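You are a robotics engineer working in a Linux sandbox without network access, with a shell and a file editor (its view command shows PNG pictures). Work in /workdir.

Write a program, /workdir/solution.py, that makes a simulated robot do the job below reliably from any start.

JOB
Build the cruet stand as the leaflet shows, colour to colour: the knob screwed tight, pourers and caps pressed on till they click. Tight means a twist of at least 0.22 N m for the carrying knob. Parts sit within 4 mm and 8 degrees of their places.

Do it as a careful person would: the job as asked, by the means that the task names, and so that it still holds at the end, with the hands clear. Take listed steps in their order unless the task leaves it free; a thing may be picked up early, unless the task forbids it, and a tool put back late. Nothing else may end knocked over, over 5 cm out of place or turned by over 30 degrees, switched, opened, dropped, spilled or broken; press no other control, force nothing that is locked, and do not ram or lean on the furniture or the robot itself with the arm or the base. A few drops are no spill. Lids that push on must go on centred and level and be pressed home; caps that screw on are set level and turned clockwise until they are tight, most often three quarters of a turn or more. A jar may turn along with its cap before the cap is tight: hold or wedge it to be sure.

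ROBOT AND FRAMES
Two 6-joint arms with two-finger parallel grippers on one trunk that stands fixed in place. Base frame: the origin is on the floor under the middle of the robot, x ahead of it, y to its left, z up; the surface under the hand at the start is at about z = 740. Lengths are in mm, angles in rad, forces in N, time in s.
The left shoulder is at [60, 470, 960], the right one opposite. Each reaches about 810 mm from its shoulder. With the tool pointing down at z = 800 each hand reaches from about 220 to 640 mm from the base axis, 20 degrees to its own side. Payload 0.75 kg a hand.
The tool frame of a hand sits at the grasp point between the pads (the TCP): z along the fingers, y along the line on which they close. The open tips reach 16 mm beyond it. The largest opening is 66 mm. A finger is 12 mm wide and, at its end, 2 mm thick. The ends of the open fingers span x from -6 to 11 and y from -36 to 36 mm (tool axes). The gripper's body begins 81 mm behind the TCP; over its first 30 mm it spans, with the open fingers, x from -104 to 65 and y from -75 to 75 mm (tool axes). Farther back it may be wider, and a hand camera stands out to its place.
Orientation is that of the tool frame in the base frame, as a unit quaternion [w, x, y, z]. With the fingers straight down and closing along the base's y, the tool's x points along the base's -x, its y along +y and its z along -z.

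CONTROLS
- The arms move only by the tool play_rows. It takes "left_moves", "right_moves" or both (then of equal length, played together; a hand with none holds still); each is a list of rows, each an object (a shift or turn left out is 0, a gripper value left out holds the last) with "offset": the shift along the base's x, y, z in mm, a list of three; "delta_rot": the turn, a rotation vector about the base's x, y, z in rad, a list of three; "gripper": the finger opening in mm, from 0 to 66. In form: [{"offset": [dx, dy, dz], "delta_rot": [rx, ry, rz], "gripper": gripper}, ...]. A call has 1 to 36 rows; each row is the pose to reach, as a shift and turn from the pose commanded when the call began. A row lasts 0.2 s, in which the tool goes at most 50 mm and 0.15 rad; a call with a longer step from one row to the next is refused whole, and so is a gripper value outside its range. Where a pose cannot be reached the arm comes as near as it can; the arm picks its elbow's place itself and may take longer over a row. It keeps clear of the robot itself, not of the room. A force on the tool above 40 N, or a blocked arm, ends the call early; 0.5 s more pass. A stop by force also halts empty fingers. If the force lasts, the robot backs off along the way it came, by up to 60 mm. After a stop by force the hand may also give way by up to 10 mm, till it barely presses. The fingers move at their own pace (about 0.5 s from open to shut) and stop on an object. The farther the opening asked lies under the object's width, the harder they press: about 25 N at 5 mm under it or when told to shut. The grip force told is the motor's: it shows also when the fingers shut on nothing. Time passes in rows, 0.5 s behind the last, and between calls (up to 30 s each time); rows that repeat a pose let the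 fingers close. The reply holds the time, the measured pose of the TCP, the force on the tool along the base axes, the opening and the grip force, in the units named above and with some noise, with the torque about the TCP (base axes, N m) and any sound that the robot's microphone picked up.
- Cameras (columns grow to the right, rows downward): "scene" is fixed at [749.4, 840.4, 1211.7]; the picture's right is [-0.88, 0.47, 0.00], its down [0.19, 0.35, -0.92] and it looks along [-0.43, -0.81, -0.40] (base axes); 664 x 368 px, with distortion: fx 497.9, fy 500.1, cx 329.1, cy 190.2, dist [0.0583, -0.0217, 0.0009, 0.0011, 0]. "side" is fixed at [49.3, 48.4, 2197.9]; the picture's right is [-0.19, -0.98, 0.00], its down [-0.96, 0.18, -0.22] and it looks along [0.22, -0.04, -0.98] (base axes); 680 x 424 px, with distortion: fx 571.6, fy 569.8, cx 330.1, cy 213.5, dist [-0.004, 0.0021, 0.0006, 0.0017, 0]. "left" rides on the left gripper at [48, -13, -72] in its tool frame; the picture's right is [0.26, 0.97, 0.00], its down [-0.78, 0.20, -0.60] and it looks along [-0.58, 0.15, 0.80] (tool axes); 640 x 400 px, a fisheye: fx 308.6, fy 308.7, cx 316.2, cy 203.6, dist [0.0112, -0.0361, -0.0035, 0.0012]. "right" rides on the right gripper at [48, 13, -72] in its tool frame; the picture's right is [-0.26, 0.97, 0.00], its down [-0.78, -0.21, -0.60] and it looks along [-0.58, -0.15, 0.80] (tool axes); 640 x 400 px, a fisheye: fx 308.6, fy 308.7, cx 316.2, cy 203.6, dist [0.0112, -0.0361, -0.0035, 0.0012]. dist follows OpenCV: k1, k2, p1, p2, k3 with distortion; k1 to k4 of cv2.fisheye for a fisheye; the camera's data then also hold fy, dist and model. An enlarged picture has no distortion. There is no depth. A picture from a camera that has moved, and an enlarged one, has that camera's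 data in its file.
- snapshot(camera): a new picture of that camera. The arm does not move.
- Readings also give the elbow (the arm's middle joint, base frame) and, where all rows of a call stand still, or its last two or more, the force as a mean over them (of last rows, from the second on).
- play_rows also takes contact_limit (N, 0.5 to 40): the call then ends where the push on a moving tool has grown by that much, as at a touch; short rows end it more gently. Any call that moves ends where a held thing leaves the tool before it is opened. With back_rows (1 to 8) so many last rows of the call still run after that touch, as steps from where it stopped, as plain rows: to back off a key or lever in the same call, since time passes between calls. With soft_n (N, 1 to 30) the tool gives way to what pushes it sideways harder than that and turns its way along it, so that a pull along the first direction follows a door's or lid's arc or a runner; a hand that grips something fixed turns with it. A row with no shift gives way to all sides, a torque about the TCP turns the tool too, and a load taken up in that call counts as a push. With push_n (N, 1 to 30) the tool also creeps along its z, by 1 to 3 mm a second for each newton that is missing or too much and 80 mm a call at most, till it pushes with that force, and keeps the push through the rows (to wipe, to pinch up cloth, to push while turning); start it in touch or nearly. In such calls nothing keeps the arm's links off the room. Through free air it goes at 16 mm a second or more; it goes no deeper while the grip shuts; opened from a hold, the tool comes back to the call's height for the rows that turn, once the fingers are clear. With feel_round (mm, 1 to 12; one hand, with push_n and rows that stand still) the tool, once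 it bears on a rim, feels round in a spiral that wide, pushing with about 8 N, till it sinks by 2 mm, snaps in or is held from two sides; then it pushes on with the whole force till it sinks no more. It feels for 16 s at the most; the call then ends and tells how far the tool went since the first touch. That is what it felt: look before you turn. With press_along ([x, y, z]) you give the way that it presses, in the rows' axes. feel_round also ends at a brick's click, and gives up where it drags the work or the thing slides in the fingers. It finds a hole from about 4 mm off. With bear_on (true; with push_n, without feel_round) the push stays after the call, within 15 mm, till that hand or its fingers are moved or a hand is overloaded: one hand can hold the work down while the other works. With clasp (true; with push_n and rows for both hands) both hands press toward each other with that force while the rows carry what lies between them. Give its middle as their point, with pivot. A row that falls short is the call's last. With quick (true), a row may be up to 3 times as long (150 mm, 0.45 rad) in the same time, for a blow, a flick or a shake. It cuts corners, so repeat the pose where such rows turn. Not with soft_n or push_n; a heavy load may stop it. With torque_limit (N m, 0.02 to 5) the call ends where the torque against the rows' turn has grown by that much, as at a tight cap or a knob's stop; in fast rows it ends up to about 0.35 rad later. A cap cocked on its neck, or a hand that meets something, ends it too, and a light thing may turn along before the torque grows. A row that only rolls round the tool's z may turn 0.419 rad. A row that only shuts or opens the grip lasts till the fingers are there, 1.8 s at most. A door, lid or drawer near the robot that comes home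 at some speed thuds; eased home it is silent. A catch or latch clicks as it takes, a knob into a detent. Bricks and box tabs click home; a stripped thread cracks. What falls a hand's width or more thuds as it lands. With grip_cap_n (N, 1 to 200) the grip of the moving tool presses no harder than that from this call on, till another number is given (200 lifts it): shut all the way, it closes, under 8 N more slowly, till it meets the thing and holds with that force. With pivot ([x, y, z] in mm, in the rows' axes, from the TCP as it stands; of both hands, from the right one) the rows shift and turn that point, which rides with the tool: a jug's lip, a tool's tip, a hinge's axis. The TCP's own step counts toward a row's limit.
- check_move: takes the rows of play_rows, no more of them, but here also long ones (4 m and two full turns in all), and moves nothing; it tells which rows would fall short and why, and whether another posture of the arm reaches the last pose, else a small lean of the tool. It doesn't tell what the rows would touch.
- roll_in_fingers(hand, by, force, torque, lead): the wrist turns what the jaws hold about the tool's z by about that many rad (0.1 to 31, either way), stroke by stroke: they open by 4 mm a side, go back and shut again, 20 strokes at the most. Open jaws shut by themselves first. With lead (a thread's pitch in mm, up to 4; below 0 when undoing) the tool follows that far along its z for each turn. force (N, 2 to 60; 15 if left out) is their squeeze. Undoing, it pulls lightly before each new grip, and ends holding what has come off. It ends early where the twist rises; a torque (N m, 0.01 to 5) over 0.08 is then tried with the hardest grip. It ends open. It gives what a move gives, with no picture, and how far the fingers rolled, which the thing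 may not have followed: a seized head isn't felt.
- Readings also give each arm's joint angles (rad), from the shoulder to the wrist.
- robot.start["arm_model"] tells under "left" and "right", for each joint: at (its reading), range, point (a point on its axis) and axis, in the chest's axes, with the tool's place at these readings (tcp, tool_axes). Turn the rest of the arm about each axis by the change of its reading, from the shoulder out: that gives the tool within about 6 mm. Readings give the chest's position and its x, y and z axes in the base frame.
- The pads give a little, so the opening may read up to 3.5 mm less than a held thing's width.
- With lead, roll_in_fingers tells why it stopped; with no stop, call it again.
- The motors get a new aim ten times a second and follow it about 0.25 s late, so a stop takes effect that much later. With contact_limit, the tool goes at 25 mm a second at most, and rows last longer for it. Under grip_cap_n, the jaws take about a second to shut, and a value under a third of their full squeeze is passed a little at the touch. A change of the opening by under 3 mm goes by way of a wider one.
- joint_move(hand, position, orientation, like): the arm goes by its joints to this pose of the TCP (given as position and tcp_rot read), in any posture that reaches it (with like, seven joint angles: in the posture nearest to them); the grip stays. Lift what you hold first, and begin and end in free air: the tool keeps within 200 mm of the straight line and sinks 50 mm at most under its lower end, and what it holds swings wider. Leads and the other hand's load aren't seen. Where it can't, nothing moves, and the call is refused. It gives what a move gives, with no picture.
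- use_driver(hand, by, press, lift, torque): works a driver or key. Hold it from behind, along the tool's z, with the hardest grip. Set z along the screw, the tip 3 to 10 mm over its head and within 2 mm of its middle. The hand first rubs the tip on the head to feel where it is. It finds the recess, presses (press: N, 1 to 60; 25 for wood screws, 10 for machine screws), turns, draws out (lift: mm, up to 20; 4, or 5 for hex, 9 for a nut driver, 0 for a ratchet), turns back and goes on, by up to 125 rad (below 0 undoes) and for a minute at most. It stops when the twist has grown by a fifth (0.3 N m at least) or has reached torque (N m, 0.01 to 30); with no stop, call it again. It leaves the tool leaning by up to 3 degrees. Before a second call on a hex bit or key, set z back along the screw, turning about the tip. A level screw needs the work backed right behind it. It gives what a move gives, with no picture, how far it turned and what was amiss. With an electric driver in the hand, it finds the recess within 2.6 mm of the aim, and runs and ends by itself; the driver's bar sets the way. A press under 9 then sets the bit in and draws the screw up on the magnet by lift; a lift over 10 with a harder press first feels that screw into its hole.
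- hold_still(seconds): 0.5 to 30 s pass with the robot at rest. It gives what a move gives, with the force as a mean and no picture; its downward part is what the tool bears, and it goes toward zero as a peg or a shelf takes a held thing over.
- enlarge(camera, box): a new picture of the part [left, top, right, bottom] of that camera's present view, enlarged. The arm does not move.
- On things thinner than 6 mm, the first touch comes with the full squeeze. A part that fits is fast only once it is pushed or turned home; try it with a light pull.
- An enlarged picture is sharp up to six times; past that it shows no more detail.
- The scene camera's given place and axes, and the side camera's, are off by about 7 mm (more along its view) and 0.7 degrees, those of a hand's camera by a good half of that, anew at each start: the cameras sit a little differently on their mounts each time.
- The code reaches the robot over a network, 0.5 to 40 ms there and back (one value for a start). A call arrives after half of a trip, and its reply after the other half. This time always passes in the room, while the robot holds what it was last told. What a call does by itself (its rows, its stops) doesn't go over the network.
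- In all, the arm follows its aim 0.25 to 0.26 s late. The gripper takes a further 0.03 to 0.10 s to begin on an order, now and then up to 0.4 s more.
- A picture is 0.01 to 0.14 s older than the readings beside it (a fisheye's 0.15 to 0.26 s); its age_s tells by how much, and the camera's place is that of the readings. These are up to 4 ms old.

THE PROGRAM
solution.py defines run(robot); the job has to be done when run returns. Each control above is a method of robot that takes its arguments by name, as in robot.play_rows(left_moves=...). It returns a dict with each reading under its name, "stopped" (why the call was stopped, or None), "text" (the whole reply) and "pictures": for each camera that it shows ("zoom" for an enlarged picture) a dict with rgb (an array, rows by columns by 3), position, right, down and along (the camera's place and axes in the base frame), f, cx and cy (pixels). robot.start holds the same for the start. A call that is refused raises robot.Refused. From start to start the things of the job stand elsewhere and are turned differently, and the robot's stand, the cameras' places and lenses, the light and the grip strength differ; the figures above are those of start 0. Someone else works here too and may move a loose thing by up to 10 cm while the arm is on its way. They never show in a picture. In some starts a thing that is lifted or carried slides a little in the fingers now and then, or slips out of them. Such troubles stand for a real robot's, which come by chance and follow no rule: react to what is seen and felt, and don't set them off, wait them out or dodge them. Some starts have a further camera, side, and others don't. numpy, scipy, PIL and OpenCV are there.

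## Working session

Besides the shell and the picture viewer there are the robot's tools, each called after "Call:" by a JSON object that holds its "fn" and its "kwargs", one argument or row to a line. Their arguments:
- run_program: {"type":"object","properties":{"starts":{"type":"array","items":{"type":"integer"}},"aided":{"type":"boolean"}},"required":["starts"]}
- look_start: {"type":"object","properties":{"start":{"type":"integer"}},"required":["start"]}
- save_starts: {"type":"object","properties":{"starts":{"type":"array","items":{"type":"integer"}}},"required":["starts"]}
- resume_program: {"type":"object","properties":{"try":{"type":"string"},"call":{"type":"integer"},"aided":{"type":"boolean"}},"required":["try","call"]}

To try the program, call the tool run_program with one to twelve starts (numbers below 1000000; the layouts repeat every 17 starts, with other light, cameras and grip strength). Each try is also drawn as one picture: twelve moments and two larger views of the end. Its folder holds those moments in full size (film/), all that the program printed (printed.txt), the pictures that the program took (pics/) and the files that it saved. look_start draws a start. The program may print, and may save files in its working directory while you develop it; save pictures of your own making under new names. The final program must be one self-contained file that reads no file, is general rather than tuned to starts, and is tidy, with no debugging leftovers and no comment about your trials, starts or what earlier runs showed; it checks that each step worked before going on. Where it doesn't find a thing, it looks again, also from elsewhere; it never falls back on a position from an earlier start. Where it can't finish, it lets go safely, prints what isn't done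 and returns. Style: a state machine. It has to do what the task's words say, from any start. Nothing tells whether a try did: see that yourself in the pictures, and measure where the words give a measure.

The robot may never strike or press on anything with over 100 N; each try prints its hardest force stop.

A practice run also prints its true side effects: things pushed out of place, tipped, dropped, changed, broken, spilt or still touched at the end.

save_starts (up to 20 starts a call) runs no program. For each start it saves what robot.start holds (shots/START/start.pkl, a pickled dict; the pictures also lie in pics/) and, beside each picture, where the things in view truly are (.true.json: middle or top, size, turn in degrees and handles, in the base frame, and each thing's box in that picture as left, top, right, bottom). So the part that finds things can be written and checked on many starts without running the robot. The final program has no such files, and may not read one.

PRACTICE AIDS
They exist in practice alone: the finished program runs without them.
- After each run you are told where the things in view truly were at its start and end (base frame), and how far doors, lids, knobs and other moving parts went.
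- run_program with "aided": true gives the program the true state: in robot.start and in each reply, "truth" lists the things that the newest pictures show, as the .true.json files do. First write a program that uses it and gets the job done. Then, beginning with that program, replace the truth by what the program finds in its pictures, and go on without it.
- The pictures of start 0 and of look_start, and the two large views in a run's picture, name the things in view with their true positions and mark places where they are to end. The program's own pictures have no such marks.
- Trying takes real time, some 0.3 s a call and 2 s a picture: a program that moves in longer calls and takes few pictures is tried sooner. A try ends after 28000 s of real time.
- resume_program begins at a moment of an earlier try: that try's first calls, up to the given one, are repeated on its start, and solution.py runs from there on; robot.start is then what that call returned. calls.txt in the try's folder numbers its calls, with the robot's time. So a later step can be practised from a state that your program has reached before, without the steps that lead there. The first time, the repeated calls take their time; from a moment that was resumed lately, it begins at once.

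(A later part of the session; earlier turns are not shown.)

```bash
cd /workdir; cat src/b_shapes.py src/b_zparts.py
```

```text
# --------------------------------------------------------------------------- solids

FAR = 45.0  # distances beyond this do not matter
CREASE = 0.35  # weight of an inner edge, beside 1 for an outline


class Lathe:
    """A turned solid. Its profile of (radius, height) runs out along the foot, up and back in."""

    GRID = 0.5

    def __init__(self, profile, colour, at=(0, 0), weight=1.0):
        self.colour, self.weight = colour, weight
        self.at = np.r_[at, 0.0]
        self.starts = np.array(profile, float)
        self.steps = np.roll(self.starts, -1, 0) - self.starts
        self.normals = unit(self.steps[:, ::-1] * [1, -1])
        (_, foot), (radius, top) = self.starts.min(0), self.starts.max(0)
        self.low, self.high = self.at + [-radius, -radius, foot], self.at + [radius, radius, top]
        self.real = self.starts[:, 0] + self.steps[:, 0] / 2 > 0
        self.convex = dot(np.roll(self.normals, 1, 0), self.steps) < 0
        faces = np.c_[self.starts, self.steps, self.normals, dot(self.normals, self.starts)]
        self.faces = faces[self.real].T[..., None]

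    @cached_property
    def depth_table(self):
        corners = (self.starts + [FAR, FAR - self.low[2]]) / self.GRID
        inside = np.zeros((corners.max(0)[::-1] + FAR / self.GRID).astype(int), np.uint8)
        cv2.fillPoly(inside, [np.round(corners).astype(np.int32)], 1)
        table = ndimage.distance_transform_edt(1 - inside) - ndimage.distance_transform_edt(inside)
        return table[:, int(FAR / self.GRID):] * self.GRID

    def distance(self, points):
        table = self.depth_table
        column = np.hypot(points[:, 0] - self.at[0], points[:, 1] - self.at[1]) / self.GRID + 0.5
        row = (points[:, 2] - self.low[2] + FAR) / self.GRID + 0.5
        return table[np.clip(row.astype(int), 0, len(table) - 1),
                     np.minimum(column.astype(int), table.shape[1] - 1)]

    def hides(self, points, eye):
        """Which of the points have this solid between them and the eye."""
        (x, y, z), (dx, dy, dz) = (points - self.at).T, unit(eye - points).T
        r0, z0, dr, dh, out, up, level = self.faces
        level = level - up * z
        a = out**2 * (dx * dx + dy * dy) - (up * dz) ** 2 + 1e-12
        b = out**2 * (dx * x + dy * y) + level * up * dz
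        root = np.sqrt(np.maximum(b * b - a * (out**2 * (x * x + y * y) - level**2), 0))
        t = np.array([-b - root, -b + root]) / a
        r, h = np.sqrt((x + t * dx) ** 2 + (y + t * dy) ** 2) - r0, z + t * dz - z0
        share = (r * dr + h * dh) / (dr * dr + dh * dh)
        on_face = (abs(r * out + h * up) < 1e-3) & (abs(share - 0.5) <= 0.5)
        return (on_face & (t > 0.8) & (t < norm(eye - points))).any((0, 1))

    @lru_cache(maxsize=None)
    def rim_points(self, spacing):
        """Points along the rims: their corner of the profile, spoke, place and outward way."""
        counts = np.where(self.starts[:, 0] > 0, 8 + 2 * np.pi * self.starts[:, 0] // spacing, 0)
        k = np.repeat(np.arange(len(counts)), counts.astype(int))
        spokes = np.vstack([ring(1, 0, int(n)) for n in counts if n])
        way = self.normals[k - 1] + self.normals[k]
        return (k, spokes, self.at + spokes * self.starts[k, :1] + UP * self.starts[k, 1:],
                spokes * way[:, :1] + UP * way[:, 1:])

    def edges(self, eye, spacing):
        """Points of the rims and limbs that face the eye: place, tangent, outward way, weight."""
        k, spokes, points, ways = self.rim_points(2 ** (round(2 * np.log2(spacing)) / 2))
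        eye = eye - self.at
        out, up = self.normals.T
        level, sight = dot(self.normals, self.starts) - up * eye[2], spokes @ eye
        before, after = sight * out[k - 1] > level[k - 1], sight * out[k] > level[k]
        weights = np.where(before & after, CREASE, (before | after) & self.convex[k])
        reach = level / (out * norm(eye[:2]) + 1e-12)
        counts = (norm(self.steps) / spacing + 0.5).astype(int) * (self.real & (abs(reach) < 1))
        i = np.repeat(np.arange(len(counts)), 2 * counts)
        number = np.arange(len(i)) - 2 * (np.cumsum(counts) - counts)[i]
        spots = self.starts[i] + self.steps[i] * ((number // 2 + 0.5) / counts[i])[:, None]
        turn = np.arctan2(eye[1], eye[0]) + np.arccos(reach[i]) * (number % 2 * 2 - 1)
        limbs, keep = np.array([np.cos(turn), np.sin(turn), 0 * turn]).T, weights > 0
        return (np.concatenate([points[keep], self.at + limbs * spots[:, :1] + UP * spots[:, 1:]]),
                cross(UP, np.concatenate([spokes[keep], limbs])),
                np.concatenate([ways[keep], limbs * out[i, None] + UP * up[i, None]]),
                np.concatenate([weights[keep], np.ones(len(i))]))

    def skin(self, spacing):
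        spots = [start + step * t for start, step in zip(self.starts, self.steps)
                 for t in np.arange(0, 1, spacing / norm(step))]
        return self.at + np.vstack([ring(r, z, 1 + int(2 * np.pi * r / spacing)) for r, z in spots])


class Block:
    """A convex solid, given by its corners."""

    def __init__(self, corners, colour=None, weight=1.0):
        self.colour, self.weight = colour, weight
        self.corners = np.array(corners, float)
        self.low, self.high = self.corners.min(0), self.corners.max(0)
        self.hull = ConvexHull(self.corners)
        self.planes = np.unique(self.hull.equations.round(6), axis=0)

    @classmethod
    def box(cls, xs, ys, zs, colour=None, weight=1.0):
        return cls(list(itertools.product(xs, ys, zs)), colour, weight)

    def distance(self, points):
        return (points @ self.planes[:, :3].T + self.planes[:, 3]).max(1)

    def hides(self, points, eye):
        here = points @ self.planes[:, :3].T + self.planes[:, 3]
        rise = (eye - points) @ self.planes[:, :3].T + 1e-9
        enter = np.where(rise < 0, -here / rise, 0).max(1).clip(0)
        leave = np.where(rise > 0, -here / rise, 1).min(1).clip(None, 1)
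        return (leave - enter) * norm(eye - points) > 0.5

    @lru_cache(maxsize=None)
    def rim_points(self, spacing):
        """Points along the sharp edges: place, tangent and the planes of the two faces."""
        faces, rows = self.hull.equations, []
        for i, neighbours in enumerate(self.hull.neighbors):
            for corner, j in enumerate(neighbours):
                if i < j and faces[i, :3] @ faces[j, :3] < 0.5:
                    a, b = self.corners[np.delete(self.hull.simplices[i], corner)]
                    n = 1 + int(norm(b - a) / spacing)
                    rows += [np.r_[a + (b - a) * (k + 0.5) / n, unit(b - a), faces[i], faces[j]]
                             for k in range(n)]
        return np.hsplit(np.array(rows), [3, 6, 10])

    def edges(self, eye, spacing):
        points, tangents, one, two = self.rim_points(2 ** (round(2 * np.log2(spacing)) / 2))
        facing = sum(face[:, :3] @ eye + face[:, 3] > 0 for face in (one, two))
        keep = facing > 0
        return points[keep], tangents[keep], (one + two)[keep, :3], np.where(facing[keep] > 1, CREASE, 1)

    def skin(self, spacing):
        points = [self.corners]
        for face in self.corners[self.hull.simplices]:
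            n = 1 + int(2 * norm(face - np.roll(face, 1, 0)).max() / spacing)
            i, j = np.triu_indices(n + 1)
            points.append(np.c_[i, j - i, n - j] @ face / n)
        points = np.vstack(points)
        keep = np.unique(np.floor(points / spacing), axis=0, return_index=True)[1]
        return np.vstack([self.corners, points[keep]])


@dataclass(eq=False)
class Body:
    """Solids that move as one."""

    pieces: list
    pose: np.ndarray = None
    match: float = 0.0  # the share of its edges that the last fit found
    view_matches: np.ndarray = None

    @cached_property
    def bounds(self):
        return (np.min([p.low for p in self.pieces], 0), np.max([p.high for p in self.pieces], 0))

    @cached_property
    def radius(self):
        return norm(self.bounds[1] - self.bounds[0]) / 2

    @cached_property
    def skin(self):
        return np.vstack([piece.skin(5.0) for piece in self.pieces])

    @property
    def height(self):
        return self.bounds[1][2]

    @property
    def foot(self):
        return self.pose[:3, 3]

    @property
    def axis(self):
        return self.pose[:3, 2]

    @property
    def middle(self):
        return apply(self.pose, (self.bounds[0] + self.bounds[1]) / 2)

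    def gap(self, points, limit=FAR):
        """The distance of the nearest of these points, or the limit if that is less."""
        local = (points - self.foot) @ self.pose[:3, :3]
        local = local[((local > self.bounds[0] - limit) & (local < self.bounds[1] + limit)).all(1)]
        if not len(local):
            return limit
        return min(limit, *(piece.distance(local).min() for piece in self.pieces))

    def hides(self, points, eye):
        hidden = np.zeros(len(points), bool)
        points, eye = (points - self.foot) @ self.pose[:3, :3], (eye - self.foot) @ self.pose[:3, :3]
        sight = unit(points - eye)
        for piece in self.pieces:
            if piece.colour != "glass":
                toward, size = (piece.low + piece.high) / 2 - eye, piece.high - piece.low
                near = toward @ toward - (sight @ toward) ** 2 < size @ size / 4
                if near.any():
                    hidden[near] |= piece.hides(points[near], eye)
        return hidden

    def may_hide(self, other, eye):
        own, aim = self.middle - eye, other.middle - eye
        share = min(1.0, max(0.0, own @ aim / (aim @ aim)))
        return norm(own - share * aim) < self.radius + share * other.radius


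class Space:
    """The free space between some bodies."""

    def __init__(self, bodies):
        self.bodies = bodies
        boxes = np.array([apply(b.pose, list(itertools.product(*zip(*b.bounds)))) for b in bodies])
        self.low, self.high = boxes.min(1), boxes.max(1)

    def gap(self, points, limit):
        near = ((self.low < points.max(0) + limit) & (self.high > points.min(0) - limit)).all(1)
        return min([limit] + [body.gap(points, limit) for body in itertools.compress(self.bodies, near)])


# Sections of a finger: z, least and most x, and its two faces measured from the pad.
FINGER = [(15.5, -2.5, 9, 0, 2), (0, -7, 12, 1, 9), (-30, -19.5, 19.5, 3, 23),
          (-52, -27, 28.5, 4.5, 27.5), (-75, -23, 23, 5, 31)]
FOREARM_SKIN = np.vstack([ring(32, z, 10) for z in range(50, 301, 25)])
FOREARM_BLOCK = Block(np.vstack([ring(42, z, 8) for z in (0, 330)]))


@lru_cache(maxsize=None)
def finger_blocks(opening):
    return [Block([(x, side * (opening / 2 + y), z) for z, *row in FINGER
                   for x in row[:2] for y in row[2:]]) for side in (-1, 1)]


@lru_cache(maxsize=None)
def palm_blocks(side):
    """The rail, the motor, the bracket, the wrist and, last, the camera."""
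    bracket = [(-104, -96), (-116, -119), (-75, -139), (-38, -136), (-38, -120)]
    return [Block.box((-30, 26), (-77, 77), (-100, -73)),
            Block.box((-42, 20), (-28, 28), (-137, -85)),
            Block([(x, y, z) for x, z in bracket for y in (-28, 28)]),
            Block(np.vstack([ring(42, -137, 8), ring(42, -228, 8)])),
            Block.box((26, 65), (-25 * side, -2 * side), (-93, -69))]


@lru_cache(maxsize=None)
def hand_skin(side, opening):
    tips = [block.skin(3.0) for block in finger_blocks(0)]
    fingers = np.vstack([np.vstack([tip[tip[:, 2] > -12], block.skin(6.0)]) + [0, s * opening / 2, 0]
                         for s, tip, block in zip((-1, 1), tips, finger_blocks(0))])
    palm = [block.skin(11.0) for block in palm_blocks(side)]
    return np.vstack([fingers] + [points + 3 * unit(points - points.mean(0)) for points in palm])


def hand_body(arm, tool, opening):
    """The hand as something that blocks a view."""
    return Body(finger_blocks(round(opening)) + palm_blocks(arm.side)[:-1], tool)


# --------------------------------------------------------------------------- the parts

COLOURS = ("green", "yellow", "red", "blue")  # the seats, counter-clockwise from the stand's x
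LIQUIDS = {"green": "olive", "yellow": "yellow", "red": "red", "blue": "yellow"}
SEAT_SPOTS = dict(zip(COLOURS, [(60, 0), (0, 60), (-60, 0), (0, -60)]))
DECK_Z, SEAT_Z, NECK_TOP, ROD_TOP = 18.0, 18.3, 143.3, 166.0
TRAY_HEIGHT = 8.0


def tube(inner, outer, foot, top):
    return [(inner, foot), (outer, foot), (outer, top), (inner, top)]


@lru_cache(maxsize=None)
def pieces_of(kind, colour=None):
    """The solids of a part. Its origin is the middle of its foot, its axis z."""
    if kind == "stand":
        deck = [(0, 0), (94.9, 0), (94.9, 16), (93.3, DECK_Z), (0, DECK_Z)]
        rod = [(0, DECK_Z), (3.9, DECK_Z), (3.9, ROD_TOP - 1.2), (2.9, ROD_TOP), (0, ROD_TOP)]
        seat = [(0, DECK_Z), (28.3, DECK_Z), (28.3, 30), (26.3, 30), (25.1, 28.3), (25.1, SEAT_Z),
                (0, SEAT_Z)]
        return [Lathe(deck, "slate"), Lathe(rod, "steel"),
                *[Lathe(seat, name, spot) for name, spot in SEAT_SPOTS.items()]]
    if kind == "cruet":
        glass = [(0, 0), (22, 0), (23.9, 2), (23.9, 82), (11.9, 102), (11.9, 125), (8.5, 125),
                 (8.5, 102), (0, 102)]
        return [Lathe(glass, "glass", weight=0.7), Lathe(tube(0, 21, 5.4, 69), None, weight=0.05),
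                Lathe(tube(23.9, 24.1, 19, 69), colour), Lathe(tube(0, 20.9, 62, 79.4), LIQUIDS[colour])]
    if kind == "guard":
        spoke = Block.box((9, 42), (-4.5, 4.5), (0, 3.2))
        return [Lathe(tube(4.8, 10.4, 0, 16), "steel"),
                *[Lathe(tube(13.6, 18.9, 0, 4), "steel", spot) for spot in SEAT_SPOTS.values()],
                *[Block(spoke.corners @ rot_z(k * np.pi / 2), "steel") for k in range(4)]]
    if kind == "pourer":
        plug = [(0, 0), (6.6, 0), (8.2, 2), (8.2, 16), (13.4, 16), (13.4, 27), (12, 29), (0, 29)]
        spout = [(0, 29), (3.4, 29), (3.4, 54.5), (2.4, 56), (0, 56)]
        return [Lathe(plug, colour), Lathe(spout, "steel")]
    if kind == "knob":
        return [Lathe([(0, 0), (10.9, 0), (10.9, 22), (7.9, 26), (7.9, 40), (16.9, 47.5),
                       (16.9, 64), (12.9, 68), (0, 68)], "walnut")]
    if kind == "cap":
        return [Lathe([(3.7, 0), (6.9, 0), (6.9, 17), (6.2, 18), (0, 18), (0, 12), (3.7, 12)], colour)]
    if kind == "tray":
        cups = [Lathe(tube(0, 11, 8, 24), None, (-55, y), 0.3) for y in (-90, -30, 30, 90)]
        pegs = [Lathe(tube(0, 3.5, 8, 15), None, (-115, y), 0.3) for y in (-90, -30, 30, 90)]
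        posts = [Lathe(tube(0, 3.5, 8, 18), None, (-105, y), 0.3) for y in (0, -70)]
        return [Block.box((-150, 150), (-130, 130), (0, TRAY_HEIGHT)),
                *(cups + pegs if colour == "grey" else posts)]
    if kind == "washer":
        return [Lathe(tube(4.5, 11.9, 0, 2), "yellow")]
    return [Lathe(tube(4.9, 9.9, 0, 103) if kind == "column" else tube(4.9, 13.1, 0, 12), "beech")]


class Part(Body):
    """A thing on the table, as the program believes it to be."""

    def __init__(self, kind, colour=None, pose=None):
        super().__init__(pieces_of(kind, colour), pose)
        self.kind, self.colour = kind, colour

    def __str__(self):
        return f"{self.colour} {self.kind}" if self.colour else self.kind

    def at(self, pose):
        return Part(self.kind, self.colour, pose)
```

```bash
cd /workdir; cat src/c_zfit.py src/f_scene.py dev/devrun.py dev/lib.py dev/sum.sh
```

```text
# --------------------------------------------------------------------------- fitting shapes

SEARCH = 12  # samples on either side of an edge


def visible_edges(body, view, spacing, screens):
    """The body's edge points that show in a view: place, way across, weight and piece."""
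    rot = body.pose[:3, :3]
    found = [piece.edges((view.eye - body.foot) @ rot, spacing) for piece in body.pieces]
    piece = np.repeat(np.arange(len(found)), [len(rows[0]) for rows in found])
    points, tangents, ways, weights = map(np.concatenate, zip(*found))
    points = apply(body.pose, points)
    pixels, depth = view.project(points)
    keep = (depth > 20) & (abs(pixels - len(view.rgb) / 2) < len(view.rgb) / 2 - 5).all(1)
    for screen in screens:
        if screen.may_hide(body, view.eye):
            keep[keep] = ~screen.hides(points[keep], view.eye)
    across = cross(points[keep] - view.eye, tangents[keep] @ rot.T)
    across *= np.where(dot(across, ways[keep] @ rot.T) < 0, -1, 1)[:, None]
    return points[keep], unit(across @ view.pose[:3, :2]), weights[keep], piece[keep]


class EdgeSearch:
    """The edges found in a picture on short lines across a body's expected edges."""

    def __init__(self, body, view, reach, screens):
        self.body, self.view = body, view
        per_mm = view.f / max(norm(body.middle - view.eye), 60)
        self.step = max(reach * per_mm / SEARCH, 0.5 * view.blur)
        spacing = max(4 * self.step / per_mm, body.radius / 25)
        points, self.across, self.weight, piece = visible_edges(body, view, spacing, screens)
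        self.local = apply(inverse(body.pose), points)
        self.pixels = view.project(points)[0]
        if not len(points):
            return
        lines = self.pixels[:, None] + self.across[:, None] * (
            np.arange(-SEARCH - 3, SEARCH + 4)[:, None] * self.step)
        along = self.across[:, None, ::-1] * [1.5 * self.step, -1.5 * self.step]
        rgb = sum(view.sample(lines + k * along, self.step) for k in (-1, 0, 1)) / 3
        slope = norm((rgb[:, 3:-1] - rgb[:, 1:-3]) / np.sqrt(rgb[:, 2:-2].mean(2, keepdims=True) + 40))
        before, here, after = slope[:, :-2], slope[:, 1:-1], slope[:, 2:]
        bend = np.maximum(2 * here - before - after, 1e-6)
        self.offsets = np.arange(-SEARCH, SEARCH + 1) + ((after - before) / bend / 2).clip(-1, 1)
        self.strength = ((here > before) & (here >= after)) * here**2 / (here**2 + 0.6**2)
        self.strength *= np.sqrt(here / (here.max(1, keepdims=True) + 1e-6))
        for k, solid in enumerate(body.pieces):
            own = piece == k
            if solid.colour in TINTS and own.any():
                like = likeness(rgb[own] * view.arm.gain, solid.colour)[0]
                inside, outside = like[:, :-6], like[:, 6:]
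                self.strength[own] *= 0.1 + 0.9 * np.where(
                    self.weight[own, None] < 1, np.maximum(inside, outside), inside * (1 - 0.5 * outside))
            self.weight[own] *= solid.weight

    def match(self, shift, width):
        """For a camera shifted so: each line's miss in steps, its support, and its derivatives."""
        points = apply(self.body.pose, self.local)
        pixels, depth = self.view.project(points - shift)
        miss = self.offsets - (dot(pixels - self.pixels, self.across) / self.step)[:, None]
        share = self.strength * np.exp(-0.5 * (miss / width) ** 2)
        total = share.sum(1)
        slant = dot(self.view.centre - pixels, self.across)
        by_shift = np.column_stack([self.across * self.view.f, slant]) @ self.view.pose[:3, :3].T
        by_shift /= (depth * self.step)[:, None]
        self.support = self.weight * total / (total + 0.1)
        self.quality = self.weight * np.minimum(1, 2 * total)
        return (share * miss).sum(1) / (total + 1e-9), by_shift, points


def fit(spreads, views, screens=(), reach=4.0, looseness=0.5):
    """Move bodies onto their edges in the views.

    spreads gives, for each body, how far its shift and turn may be off (base axes); each camera
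    may be off by looseness. Sets the bodies' matches and returns the cameras' shifts.
    """
    bodies = list(spreads)
    prior = np.r_[np.concatenate(list(spreads.values())), np.full(3 * len(views), looseness)] ** -2.0
    moved = np.zeros(len(prior))
    shifts = moved[6 * len(bodies):].reshape(-1, 3)
    for span in [r for r in (reach, reach / 2, reach / 4) if r > 2] + [1.5]:
        searches = [EdgeSearch(body, view, span, [*bodies, *screens, *view.hands])
                    for body in bodies for view in views]
        searches = [search for search in searches if len(search.local)]
        for width in (6, 4.5, 3, 3, 2, 2) if span > 2 else (3, 2, 1.5, 1.5, 1.5, 1.5):
            normal, pull = np.diag(prior), -prior * moved
            for search in searches:
                b, v = bodies.index(search.body), views.index(search.view)
                miss, by_shift, points = search.match(shifts[v], width)
                rows = np.hstack([by_shift, cross(points - search.body.middle, by_shift), -by_shift])
                index = np.append(6 * b + np.arange(6), 6 * len(bodies) + 3 * v + np.arange(3))
                weighted = rows.T * search.support / width**2
                normal[index[:, None], index] += weighted @ rows
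                pull[index] += weighted @ miss
            step = np.linalg.solve(normal, pull)
            moved += step
            for body, own in zip(bodies, step[:6 * len(bodies)].reshape(-1, 6)):
                body.pose = shifted(turned(body.pose, rot_of(own[3:]), body.middle), own[:3])
    for body in bodies:
        found, expected = np.zeros((2, len(views)))
        for search in searches:
            if search.body is body:
                v = views.index(search.view)
                found[v], expected[v] = search.quality.sum(), search.weight.sum()
        body.match, body.view_matches = found.sum() / (expected.sum() + 5), found / (expected + 5)
    fit.dbg = searches, np.linalg.inv(normal)  # DEV
    return shifts


def improve(part, poses, adjust, enough=1.0, margin=0.01):
    """Let adjust() fit the part from each of these poses too, and keep what matches best."""
    best = part.match, part.view_matches, part.pose
    for part.pose in poses:
        if best[0] < enough:
            adjust()
            if part.match > best[0] + margin:
                best = part.match, part.view_matches, part.pose
    part.match, part.view_matches, part.pose = best


class Scene:
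    """Everything on the table, as last seen."""

    def __init__(self, views, points):
        evidence = Evidence(views)
        self.near_edge, self.right_edge = evidence.table_edges()
        self.leaflet = find_leaflet(views, points)
        self.table, deck, wall = [Body([Block.box(*sides)], frame()) for sides in (
            [(self.near_edge, 1000), (-900, 900), (600, TABLE_Z)],
            [(-300, 190), (-900, 900), (600, 836)],
            [(-300, 1000), (-1000, self.right_edge - 15), (600, 1600)])]
        self.fixtures = [self.leaflet, deck, wall]
        self.stand = Part("stand")
        self.parts = [self.stand, *[Part("cruet", colour) for colour in COLOURS[::-1]],
                      Part("column"), Part("knob"), *[Part("pourer", colour) for colour in COLOURS],
                      Part("guard"), Part("collar"), Part("washer"),
                      *[Part("cap", colour) for colour in COLOURS]]
        self.trays = []
        self.find_trays(evidence)
        self.find(self.parts, evidence)

    def part(self, kind, colour=None):
        return next(p for p in self.parts if (p.kind, p.colour) == (kind, colour))

    def others(self, *parts):
        return [p for p in self.parts if p.pose is not None and p not in parts]

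    @property
    def floors(self):
        return [self.table, *[Body(tray.pieces[:1], tray.pose) for tray in self.trays]]

    def ground(self, places):
        """The height of the table or tray under each place; infinite off the table."""
        heights = np.full(len(places), TABLE_Z)
        for tray in self.trays:
            local = apply(inverse(tray.pose), places)
            heights[(abs(local[:, :2]) < tray.bounds[1][:2]).all(1)] += TRAY_HEIGHT
        off = (places[:, 0] < self.near_edge) | (abs(places[:, 1] - self.right_edge - 595) > 595)
        off |= self.leaflet.pieces[0].distance(apply(inverse(self.leaflet.pose), places) * [1, 1, 0] + UP) < 0
        return np.where(off, np.inf, heights)

    def find_trays(self, evidence):
        trays = []
        for _, pose in evidence.flat_poses(Part("tray"), TABLE_Z, TRAY_HEIGHT, np.arange(-0.4, 0.41, 0.02), 2, 270):
            shade = np.median([view.sample(view.project(apply(pose, ring(60, 8, 12)))[0][None], 2) * view.arm.gain
                               for view in best_views(evidence.views, Part("tray", None, pose), [], 4)])
            trays.append((shade, pose))
        trays.sort(key=lambda entry: entry[0])
        self.trays = [Part("tray", colour, pose) for colour, (_, pose) in zip(("grey", "white"), trays)]
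        for tray in self.trays:
            settle(tray, best_views(evidence.views, tray, [], 6), [], 5)

    def confirm(self, part, evidence):
        """Whether the part is where it was, as far as these views can tell."""
        trial = part.at(part.pose)
        views = best_views(evidence.views, trial, self.others(part), 7)
        if len(views) < 3:
            return True
        settle(trial, views, self.others(part), 5)
        if trial.match > SURE:
            part.pose = trial.pose
        return trial.match > SURE

    def find(self, parts, evidence):
        """Search the whole table for these parts. One that isn't found is left without a pose."""
        for part in parts:
            part.pose = None
        for known in self.others():
            evidence.explain(known)
        for part in parts:
            screens = self.others(part)
            self.take_likeliest(part, evidence, screens)
            if part.pose is None:
                continue
            if part.kind not in ("stand", "guard") and (part.match < SURE or part.axis[2] < 0.999):
                improve(part, look_alikes(part), lambda: settle(
                    part, best_views(evidence.views, part, screens, 7), screens, 9))
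            if part.kind in ("column", "collar", "washer") and part.axis[2] < 0:
                part.pose = reversed_pose(part)
            evidence.explain(part)

    def take_likeliest(self, part, evidence, screens):
        if part.kind == "guard":
            poses = [found for z in (TABLE_Z, TABLE_Z + TRAY_HEIGHT) for found in
                     evidence.flat_poses(part, z, 3, np.arange(0, np.pi / 2, 0.035), 3, 30)]
        else:
            poses = [found for lift in ((0, 8) if part.kind == "washer" else (0,)) for found in
                     evidence.coloured_poses(part, lambda places: self.ground(places) + lift, 20)]
        best = 0.15
        part.dbg = []  # DEV
        for score, pose in sorted(poses, key=lambda entry: -entry[0]):
            trial = part.at(pose)
            settle(trial, best_views(evidence.views, trial, screens, 7), screens, 9)
            if part.kind != "guard":
                score = evidence.colour_score(part, trial.pose[:3, :3], trial.foot[None])[0]
            merit = trial.match * np.sqrt(max(score, 0))
            part.dbg.append((round(float(score), 2), round(float(trial.match), 2), trial.middle.round(), round(float(trial.axis[2]), 2)))  # DEV
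            if merit > best:
                best, part.pose, part.match = merit, trial.pose, trial.match
                if trial.match > SURE and trial.axis[2] > 0.999:
                    break


"""solution.py for development: runs src/ with logging, checkpoints and resume."""
import os; os.environ['OMP_NUM_THREADS']=os.environ['OPENBLAS_NUM_THREADS']='1'
import sys; sys.path.insert(0,'/workdir/dev')
import lib, traceback, json
from lib import *
np.set_printoptions(precision=1)
class Counter:
    def __init__(s,robot,n): s.r=robot; s.n=n; s.start=robot.start; s.Refused=robot.Refused; s.clock=robot.start.get('clock',0)
    def __getattr__(s,name):
        def f(**k):
            s.n+=1; t=time.time(); r=getattr(s.r,name)(**k); DEV.spent[name]=DEV.spent.get(name,0)+np.array([1,time.time()-t]); s.clock=r.get('clock',s.clock); s.last=name
            if r.get('truth'): DEV.truth.update({t['name']:t for t in r['truth']})
            odd=[l for l in r['text'].split('\n') if l and not l.startswith(('left','right','chest','clock','stops so far'))]
            if name!='enlarge' and (odd or r['stopped']): DEV.log('!!',name,odd)
            return r
        return f
class DEV:
    truth={}; k=0; cfg={}; spent={}; moves=[]; asked=None
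    def motion(arm,rows): DEV.moves.append(dict(n=DEV.c.n,t=DEV.c.clock,arm=arm.name,aim=arm.aim.copy(),q=arm.q.copy(),way=arm.way.copy(),held=arm.held and arm.held.kind,asked=DEV.asked,rows=rows,state=DEV.now,f=DEV.job.rig.reply[arm.name+'_force'],m=DEV.job.rig.reply[arm.name+'_moment'])); DEV.asked=None
    def log(*a): print(f'{DEV.c.n:4d} {DEV.c.clock:6.1f}',*[round(float(x),2) if isinstance(x,(float,np.floating)) else x for x in a],file=DEV.out,flush=True)
    def desc(st):
        if not st: return 'NONE'
        z=st.tool[:3,2]; return f"{st.arm.name[0]}{st.cost:.1f} l{np.degrees(np.arccos(-z[2]))*(1 if st.tool[2,0]<0 else -1):.0f} h{np.degrees(np.arctan2(z[1],z[0])):.0f} w{st.width:.0f}"
    def state(job):
        DEV.now=job.state.name; DEV.job=job; pickle.dump((job.rig.arms,DEV.moves),open('moves.pkl','wb')) if DEV.now in('CHOOSE','RECOVER') else 0
        DEV.log('==',job.state.name,getattr(job,'part',''),f'real {time.time()-DEV.t0:.0f}')
        if job.state.name in ('CHOOSE','CARRY','ALIGN','PRESS','SCREW','SEARCH','REACH','INSPECT','RECOVER'):
            r,job.rig.robot=job.rig.robot,None
            os.makedirs('ck',exist_ok=True); pickle.dump(job,open(f'ck/{DEV.c.n}.pkl','wb')); job.rig.robot=r
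        if job.state.name=='CHOOSE' and DEV.cfg.get('only'): job.steps=[st for st in job.steps if eval(DEV.cfg['only'],dict(k=st.part.kind,c=st.part.colour))]
        if DEV.cfg.get('stop') and eval(DEV.cfg['stop'],dict(job=job,s=job.state.name,n=DEV.c.n,done=sum(s.done for s in getattr(job,'steps',[])))): raise KeyboardInterrupt
    def survey(job,views,points):
        DEV.log('calib',calibrate.dbg,' '.join(f'{p.kind[:3]}{p.match:.2f}' if p.pose is not None else f'NO {p}' for p in job.scene.parts))
        pickle.dump((job.rig.arms,views,dict(DEV.truth),points),open(f'survey{DEV.c.n}.pkl','wb'))
    def look(tag,views,bodies,screens,shifts,before):
        os.makedirs('look',exist_ok=True); sh=np.zeros((len(views),3)) if shifts is None else shifts
        DEV.log(tag,*[f'| {b} m{b.match:.2f}{"".join(f"/{x:.2f}" for x in b.view_matches) if len(views)>1 else ""} d{b.middle-b.at(p).middle} t{np.degrees(angle_between(b.axis,UP)):.1f}' for b,p in zip(bodies,before)],'' if shifts is None else f'| link {shifts[-1]-shifts[0]}')
        cv2.imwrite(f'look/{DEV.c.n:04d}_{tag}.jpg',np.hstack([overlay(v,bodies,screens,s) for v,s in zip(views,sh)]),[cv2.IMWRITE_JPEG_QUALITY,88])
        pickle.dump((views,bodies,before,screens,sh),open(f'look/{DEV.c.n:04d}_{tag}.pkl','wb'))
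lib.DEV=DEV
def run(robot):
    cfg=json.load(open('/workdir/dev/cfg.json')); DEV.cfg=cfg=dict(cfg,**cfg.get(os.getcwd().split('start')[-1],{})); DEV.out=open('log.txt','w'); DEV.t0=time.time()
    if robot.start.get('clock',1)>0:
        job=pickle.load(open(f"/workdir/runs/{cfg['try']}/ck/{cfg['call']}.pkl",'rb')); job.rig.robot=DEV.c=Counter(robot,cfg['call'])
        q=[a.q for a in job.rig.arms]; job.rig.call('hold_still',seconds=.5); DEV.log('resumed',[norm(a.q-x) for a,x in zip(job.rig.arms,q)])
    else: DEV.c=Counter(robot,0); job=Job(DEV.c)
    try:
        if cfg.get('exec'): exec(open(cfg['exec']).read(),dict(globals(),job=job,rig=job.rig))
        job.run()
    except KeyboardInterrupt: DEV.log('STOP')
    except Exception: DEV.log('CRASH',traceback.format_exc())
    DEV.log('END real',time.time()-DEV.t0,'cpu',time.process_time(),DEV.spent)
import glob,pickle,time,sys,os
_src=''.join(open(f).read() for f in sorted(glob.glob('/workdir/src/[a-y]_*.py')))
open('/tmp/lib_%d.py'%os.getpid(),'w').write(_src)
exec(compile(_src,'/tmp/lib_%d.py'%os.getpid(),'exec'))
np.set_printoptions(precision=2,suppress=True,linewidth=200)
def look_pose(arm,eye,at,roll=0):
    z=unit(np.array(at,float)-eye); d=unit(UP-z*z[2]); R=np.c_[np.cross(d,z),d,z]@rot_z(roll)
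    return frame(eye,R)@inverse(arm.mount)

NAMES={'cruet stand':('stand',None),'olive oil cruet':('cruet','green'),'sesame oil cruet':('cruet','yellow'),'wine vinegar cruet':('cruet','red'),'cider vinegar cruet':('cruet','blue'),'beech column':('column',None),'neck guard':('guard',None),'beech collar':('collar',None),'brass washer':('washer',None),'carrying knob':('knob',None),**{c+' pourer':('pourer',c) for c in COLOURS},**{c+' dust cap':('cap',c) for c in COLOURS}}
def true_part(t):
    p=Part(*NAMES[t['name']]); p.pose=frame([*t['centre'][:2],t['foot_top_z'][0]],rot_z(np.radians(t['yaw']+180*(p.kind=='stand')))); return p
def overlay(v,bodies,screens=(),shift=0,sp=None,crop=None,size=None):
    k=1; lo=np.zeros(2); im=v.rgb[:,:,::-1].copy()
    if crop is not None:
        c,d=v.project(crop[0]); r=crop[1]*v.f/d; lo=c-r; k=size/(2*r)
        im=cv2.warpAffine(im,np.c_[np.eye(2)*k,-lo*k],(size,size),flags=cv2.INTER_CUBIC)
    for b in bodies:
        P,n,w,_=visible_edges(b,v,sp or max(.7,7*norm(b.middle-v.eye)/v.f/k),[*bodies,*screens,*v.hands])
        for u,ww in zip((v.project(P-shift)[0]-lo)*k,w): cv2.circle(im,tuple(int(x) for x in u*16),12,(255,0,255) if ww==1 else (255,255,0),-1,cv2.LINE_AA,4)
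    return im[::-1,::-1].copy()
from mont import montage
def _slim(drop):
    return lambda self:{k:v for k,v in self.__dict__.items() if k not in drop}
View.__getstate__=_slim(('pyramid','clear_mask')); Lathe.__getstate__=_slim(('depth_table',)); Body.__getstate__=_slim(('skin',))
def _part(kind,colour,d):
    p=Part(kind,colour); p.__dict__.update(d); return p
Part.__reduce__=lambda p:(_part,(p.kind,p.colour,{k:v for k,v in p.__dict__.items() if k not in('pieces','skin','bounds','radius')}))
#!/bin/bash
# short summary of the newest run (or run number $1)
cd /workdir; n=${1:-$(ls runs | tail -1 | cut -c1-3)}; date
for d in runs/${n}_*; do s=${d##*start}; echo "## $d L$((s%17)) placed $(grep -c 'in its place\.' $d/printed.txt)"; grep -E "SETBACK|!!|Error|CRASH|END real|GIVE_UP" $d/log.txt | grep -vE "'heard: snap'\]|torque grew" | cut -c1-${2:-150} | head -${3:-14}; done
```

```bash
cd /workdir; cat src/c_view.py | sed -n 1,110p; grep -n "def \|^class " src/e_find.py; grep -n "mouth_evidence" -A22 src/e_find.py | head -50; cat dev/offl.py dev/p3.py dev/x_tight.py
```

```text
# --------------------------------------------------------------------------- pictures


TABLE_COLOUR = np.array([180.0, 152.0, 116.0])
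# Ranges of log(red / green), log(green / blue) and log brightness.
TINTS = {"red": [(0.5, 9), (-0.2, 0.45), (0, 9)],
         "green": [(-9, -0.13), (0.25, 9), (0, 9)],
         "yellow": [(0.1, 0.36), (0.58, 9), (0, 9)],
         "blue": [(-9, -0.13), (-9, -0.15), (0, 9)],
         "olive": [(-0.13, 0.09), (0.45, 9), (0, 9)],
         "beech": [(0.23, 0.46), (0.27, 0.64), (4.3, 9)],
         "walnut": [(0.18, 0.48), (0.06, 0.43), (3.4, 4.8)],
         "slate": [(-0.13, 0.13), (-0.15, 0.2), (3.5, 4.7)]}


def likeness(rgb, *colours):
    """From 0 to 1, how much the pixels look like each of these colours."""
    red, green, blue = np.log(np.moveaxis(rgb, -1, 0) + 12, dtype=np.float32, order="C")
    traits = red - green, green - blue, np.maximum(np.maximum(red, green), blue)
    return [np.minimum.reduce([np.minimum(trait - low, high - trait) / soft + 0.5 for trait, (low, high), soft
                               in zip(traits, TINTS[colour], (0.08, 0.15, 0.3))]).clip(0, 1)
            for colour in colours]


class View:
    """An enlarged (pinhole) picture of a hand camera."""

    other_hand = ()

    def __init__(self, arm, picture):
        self.arm = arm
        self.rgb = np.ascontiguousarray(picture["rgb"])
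        self.f = picture["f"]
        self.centre = np.array([picture["cx"], picture["cy"]]) - 0.5
        self.told_pose = camera_pose(picture)
        self.q = arm.q.copy()
        self.opening = arm.opening
        self.relocate()

    def relocate(self):
        """Work out the camera's true pose by the arm's present calibration."""
        arm = self.arm
        correction = arm.fk(self.q) @ inverse(arm.told.fk(self.q))
        self.pose = correction @ self.told_pose @ arm.mount_error
        self.eye = self.pose[:3, 3]
        self.tool = self.pose @ inverse(arm.mount)
        self.__dict__.pop("clear_mask", None)

    def project(self, points):
        """Pixels and depths of base-frame points."""
        local = (points - self.eye) @ self.pose[:3, :3]
        depth = np.maximum(local[..., 2], 1e-3)
        return local[..., :2] * (self.f / depth)[..., None] + self.centre, depth

    @cached_property
    def clear_mask(self):
        """The pixels that the camera's own fingers leave free."""
        mask = np.ones(self.rgb.shape[:2], np.uint8)
        for finger in finger_blocks(round(self.opening)):
            pixels = self.project(apply(self.tool, finger.corners[finger.corners[:, 2] > -60]))[0]
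            cv2.fillConvexPoly(mask, cv2.convexHull(pixels.clip(-9000, 9000).astype(np.int32)), 0)
        return cv2.erode(mask, np.ones((11, 11)))

    @property
    def hands(self):
        return [hand_body(self.arm, self.tool, self.opening), *self.other_hand]

    @property
    def blur(self):
        """The size of the finest detail, in pixels."""
        return max(1.0, self.f / 1400)

    @cached_property
    def pyramid(self):
        return list(itertools.accumulate(range(4), lambda rgb, _: cv2.pyrDown(rgb), initial=self.rgb))

    def sample(self, pixels, step):
        """The colours at these pixels, smoothed to suit samples that far apart."""
        level = int(np.clip(np.log2(step) + 0.7, 0, 4))
        return cv2.remap(self.pyramid[level], (pixels / 2**level).astype(np.float32), None,
                         cv2.INTER_LINEAR, borderMode=cv2.BORDER_REPLICATE).astype(np.float32)

    def rays(self, pixels):
        local = np.c_[(pixels - self.centre) / self.f, np.ones(len(pixels))]
        return unit(local) @ self.pose[:3, :3].T


def fisheye_pixels(lens, local):
    """Where camera-frame points fall in the plain picture of a hand camera."""
    theta = np.arctan2(norm(local[:, :2]), local[:, 2])
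    bent = theta * (1 + sum(k * theta ** (2 * i + 2) for i, k in enumerate(lens["dist"])))
    return unit(local[:, :2]) * bent[:, None] * lens["f"] + [lens["cx"], lens["cy"]]


# --------------------------------------------------------------------------- calibration

# Expected size of an arm's errors: joint offsets, camera shift and turn, foot shift and turn.
ERROR_SPREAD = np.repeat([0.02, 0.05, 4.0, 0.005, 1.5, 0.006], 3)


def feature_tracks(views):
    """Points seen in several views: arrays of view number, point number, pixel and weight."""
    sift = cv2.SIFT_create(2000, contrastThreshold=0.008, enable_precise_upscale=True)
    pixels, sizes, descriptors = [], [], []
    for view in views:
        grey = cv2.cvtColor(view.rgb, cv2.COLOR_RGB2GRAY)
        lit = cv2.erode((grey > 0.45 * np.percentile(grey, 80)).astype(np.uint8), np.ones((15, 15)))
        keys, found = sift.detectAndCompute(grey, lit | cv2.erode(view.clear_mask, np.ones((90, 90))))
        pixels.append(np.array([k.pt for k in keys]))
        sizes.append(np.array([k.size for k in keys]))
10:class Evidence:
17:    def __init__(self, views):
20:    def flatten(self, view, image, z, cell):
29:    def table_colour(self):
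38:    def votes(self):
53:    def strokes(self, z):
64:    def flat_places(self, part, z, yaws):
77:    def flat_poses(self, part, foot_z, top, yaws, count, apart):
85:    def table_edges(self):
92:    def vote(self, colour, points):
97:    def colour_score(self, part, rot, feet):
105:    def coloured_poses(self, part, ground, count):
130:    def explain(self, part):
143:def colour_probes(kind, colour):
158:def best_views(views, part, screens, count):
177:def upright(part):
181:def reversed_pose(part):
185:def settle(part, views, screens, reach):
193:def look_alikes(part):
203:def mouth_evidence(cap, views):
219:def find_leaflet(views, points):
203:def mouth_evidence(cap, views):
204-    """Above 0 where the cap's hole shows at its foot, below 0 where it shows at its other end."""
205-    evidence = 0.0
206-    for view, (z, sign) in itertools.product(views, ((0, 1), (cap.height, -1))):
207-        points = apply(cap.pose, np.vstack([ring(2.2, z, 12), ring(5.2, z, 12)]))
208-        facing = -sign * cap.axis @ unit(view.eye - cap.middle)
209-        pixels = view.project(points)[0]
210-        if facing > 0.3 and pixels.min() > 0 and pixels.max() < len(view.rgb):
211-            rgb = view.sample(pixels[None], 1)[0] * view.arm.gain
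212-            if likeness(rgb[12:], cap.colour)[0].mean() > 0.7:
213-                middle, rim = np.log(rgb.max(1) + 12).reshape(2, -1)
214-                hollow = abs(np.median(rim) - middle).mean()
215-                evidence += sign * facing * np.clip(hollow - 0.08, -0.08, 0.08)
216-    return evidence
217-
218-
219-def find_leaflet(views, points):
220-    """The leaflet's easel, from the points that were matched on its face and from its outline."""
221-    points = points[(points[:, 0] > 550) & (points[:, 0] < 950) & (abs(points[:, 2] - 890) < 135)]
222-    best = []
223-    for yaw in np.arange(-0.7, 0.7, 0.01):
224-        local = (points - TABLE_Z * UP) @ rot_z(yaw)
225-        foot = local[:, 0] - local[:, 2] * np.tan(np.radians(30))
from lib import *
def load(s):
    arms,V,T,X=pickle.load(open(f'sv/{s}.pkl','rb')); S=pickle.load(open(f'sv/scene{s}.pkl','rb'))
    if not hasattr(S,'table'): S.table=S.fixtures.pop(1)
    rig=Rig.__new__(Rig); rig.arms=arms
    for a in arms: a.q=posture(a,PARKED); a.opening=66
    return rig,S
def desc(st):
    if not st: return 'NONE'
    z=st.tool[:3,2]; return f"{st.arm.name[0]}{st.cost:.1f} l{np.degrees(np.arccos(-z[2]))*(1 if st.tool[2,0]<0 else -1):.0f} h{np.degrees(np.arctan2(z[1],z[0])):.0f} w{st.width:.0f}"
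from offl import *
for s in map(int,sys.argv[1:]):
    rig,S=load(s); P=Planner(rig,S); steps=leaflet_steps(S)
    for st in steps[:9]: st.part.pose=st.goal
    t=time.time(); b=P.screwing(steps[8]); t=time.time()-t
    sw=P.sweep(b,steps[8].goal[:3,3],P.space([steps[8].part]))
    for st in steps: st.part.pose=st.goal
    print(s%17,desc(b),[len(x)*4 for x in sw],sw[0][0].round(2),f'{t:.1f}s',desc(P.pressing(steps[14])),flush=True)
old=Job.tighten
def tighten(job):
    arm,part=job.arm,job.part; Job.tighten=old
    Y=[]
    def tr():
        rig.close_up(rig.other(arm),part.foot,60)
        y=DEV.truth['carrying knob']['yaw']-DEV.truth['cruet stand']['yaw']; Y.append(y)
        return 'cw %d'%((Y[0]-y+180)%360-180),DEV.truth['cruet stand']['yaw']
    def path(depth=0):
        t=job.place.tool; back,forth=job.stroke(shifted(t,depth*t[:3,2])); return back+forth,len(back)
    def go(tag,a,b,pace,cap=200,depth=0,**o):
        P,m=path(depth); job.hold_afresh(P,m+a)
        if cap!=go.cap: rig.play(arm,[arm.aim]*3,0,grip_cap_n=cap); go.cap=cap
        leg=P[m+a:m+b+1] if a<b else P[m+b:m+a+1][::-1]
        try: rig.glide(arm,[leg],pace,**o); r='ran %.2f'%rig.reply[arm.name+'_moment'][2]
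        except Resisted as e: r=str(e)[:17]
        DEV.log('X',tag,o,'grip',arm.grip_force,r,*tr())
    go.cap=200; tr()
    def loosen():
        for k in range(3):
            if (Y[0]-Y[-1]+180)%360-180>-25: go('loosen',5,-5,GENTLE)
    loosen()
    for lim in (.04,.04,.04,.08,.12,.16,.2,.25,.3): go('slow',-3,3,(4,.012),torque_limit=lim)
    for cap,depth in ((19,0),(19,9)):
        loosen()
        go('fast',-10,10,BRISK,cap,depth,torque_limit=.2)
        go('slow',-2,2,CREEPING,cap,depth,torque_limit=.2)
        go('slow',-2,2,CREEPING,cap,depth)
        go('fast',-10,10,BRISK,cap,depth)
        go('fast',-10,10,BRISK,cap,depth)
    go('full',-10,10,BRISK); go('full',-2,2,CREEPING)
    return old(job)
Job.tighten=tighten
```

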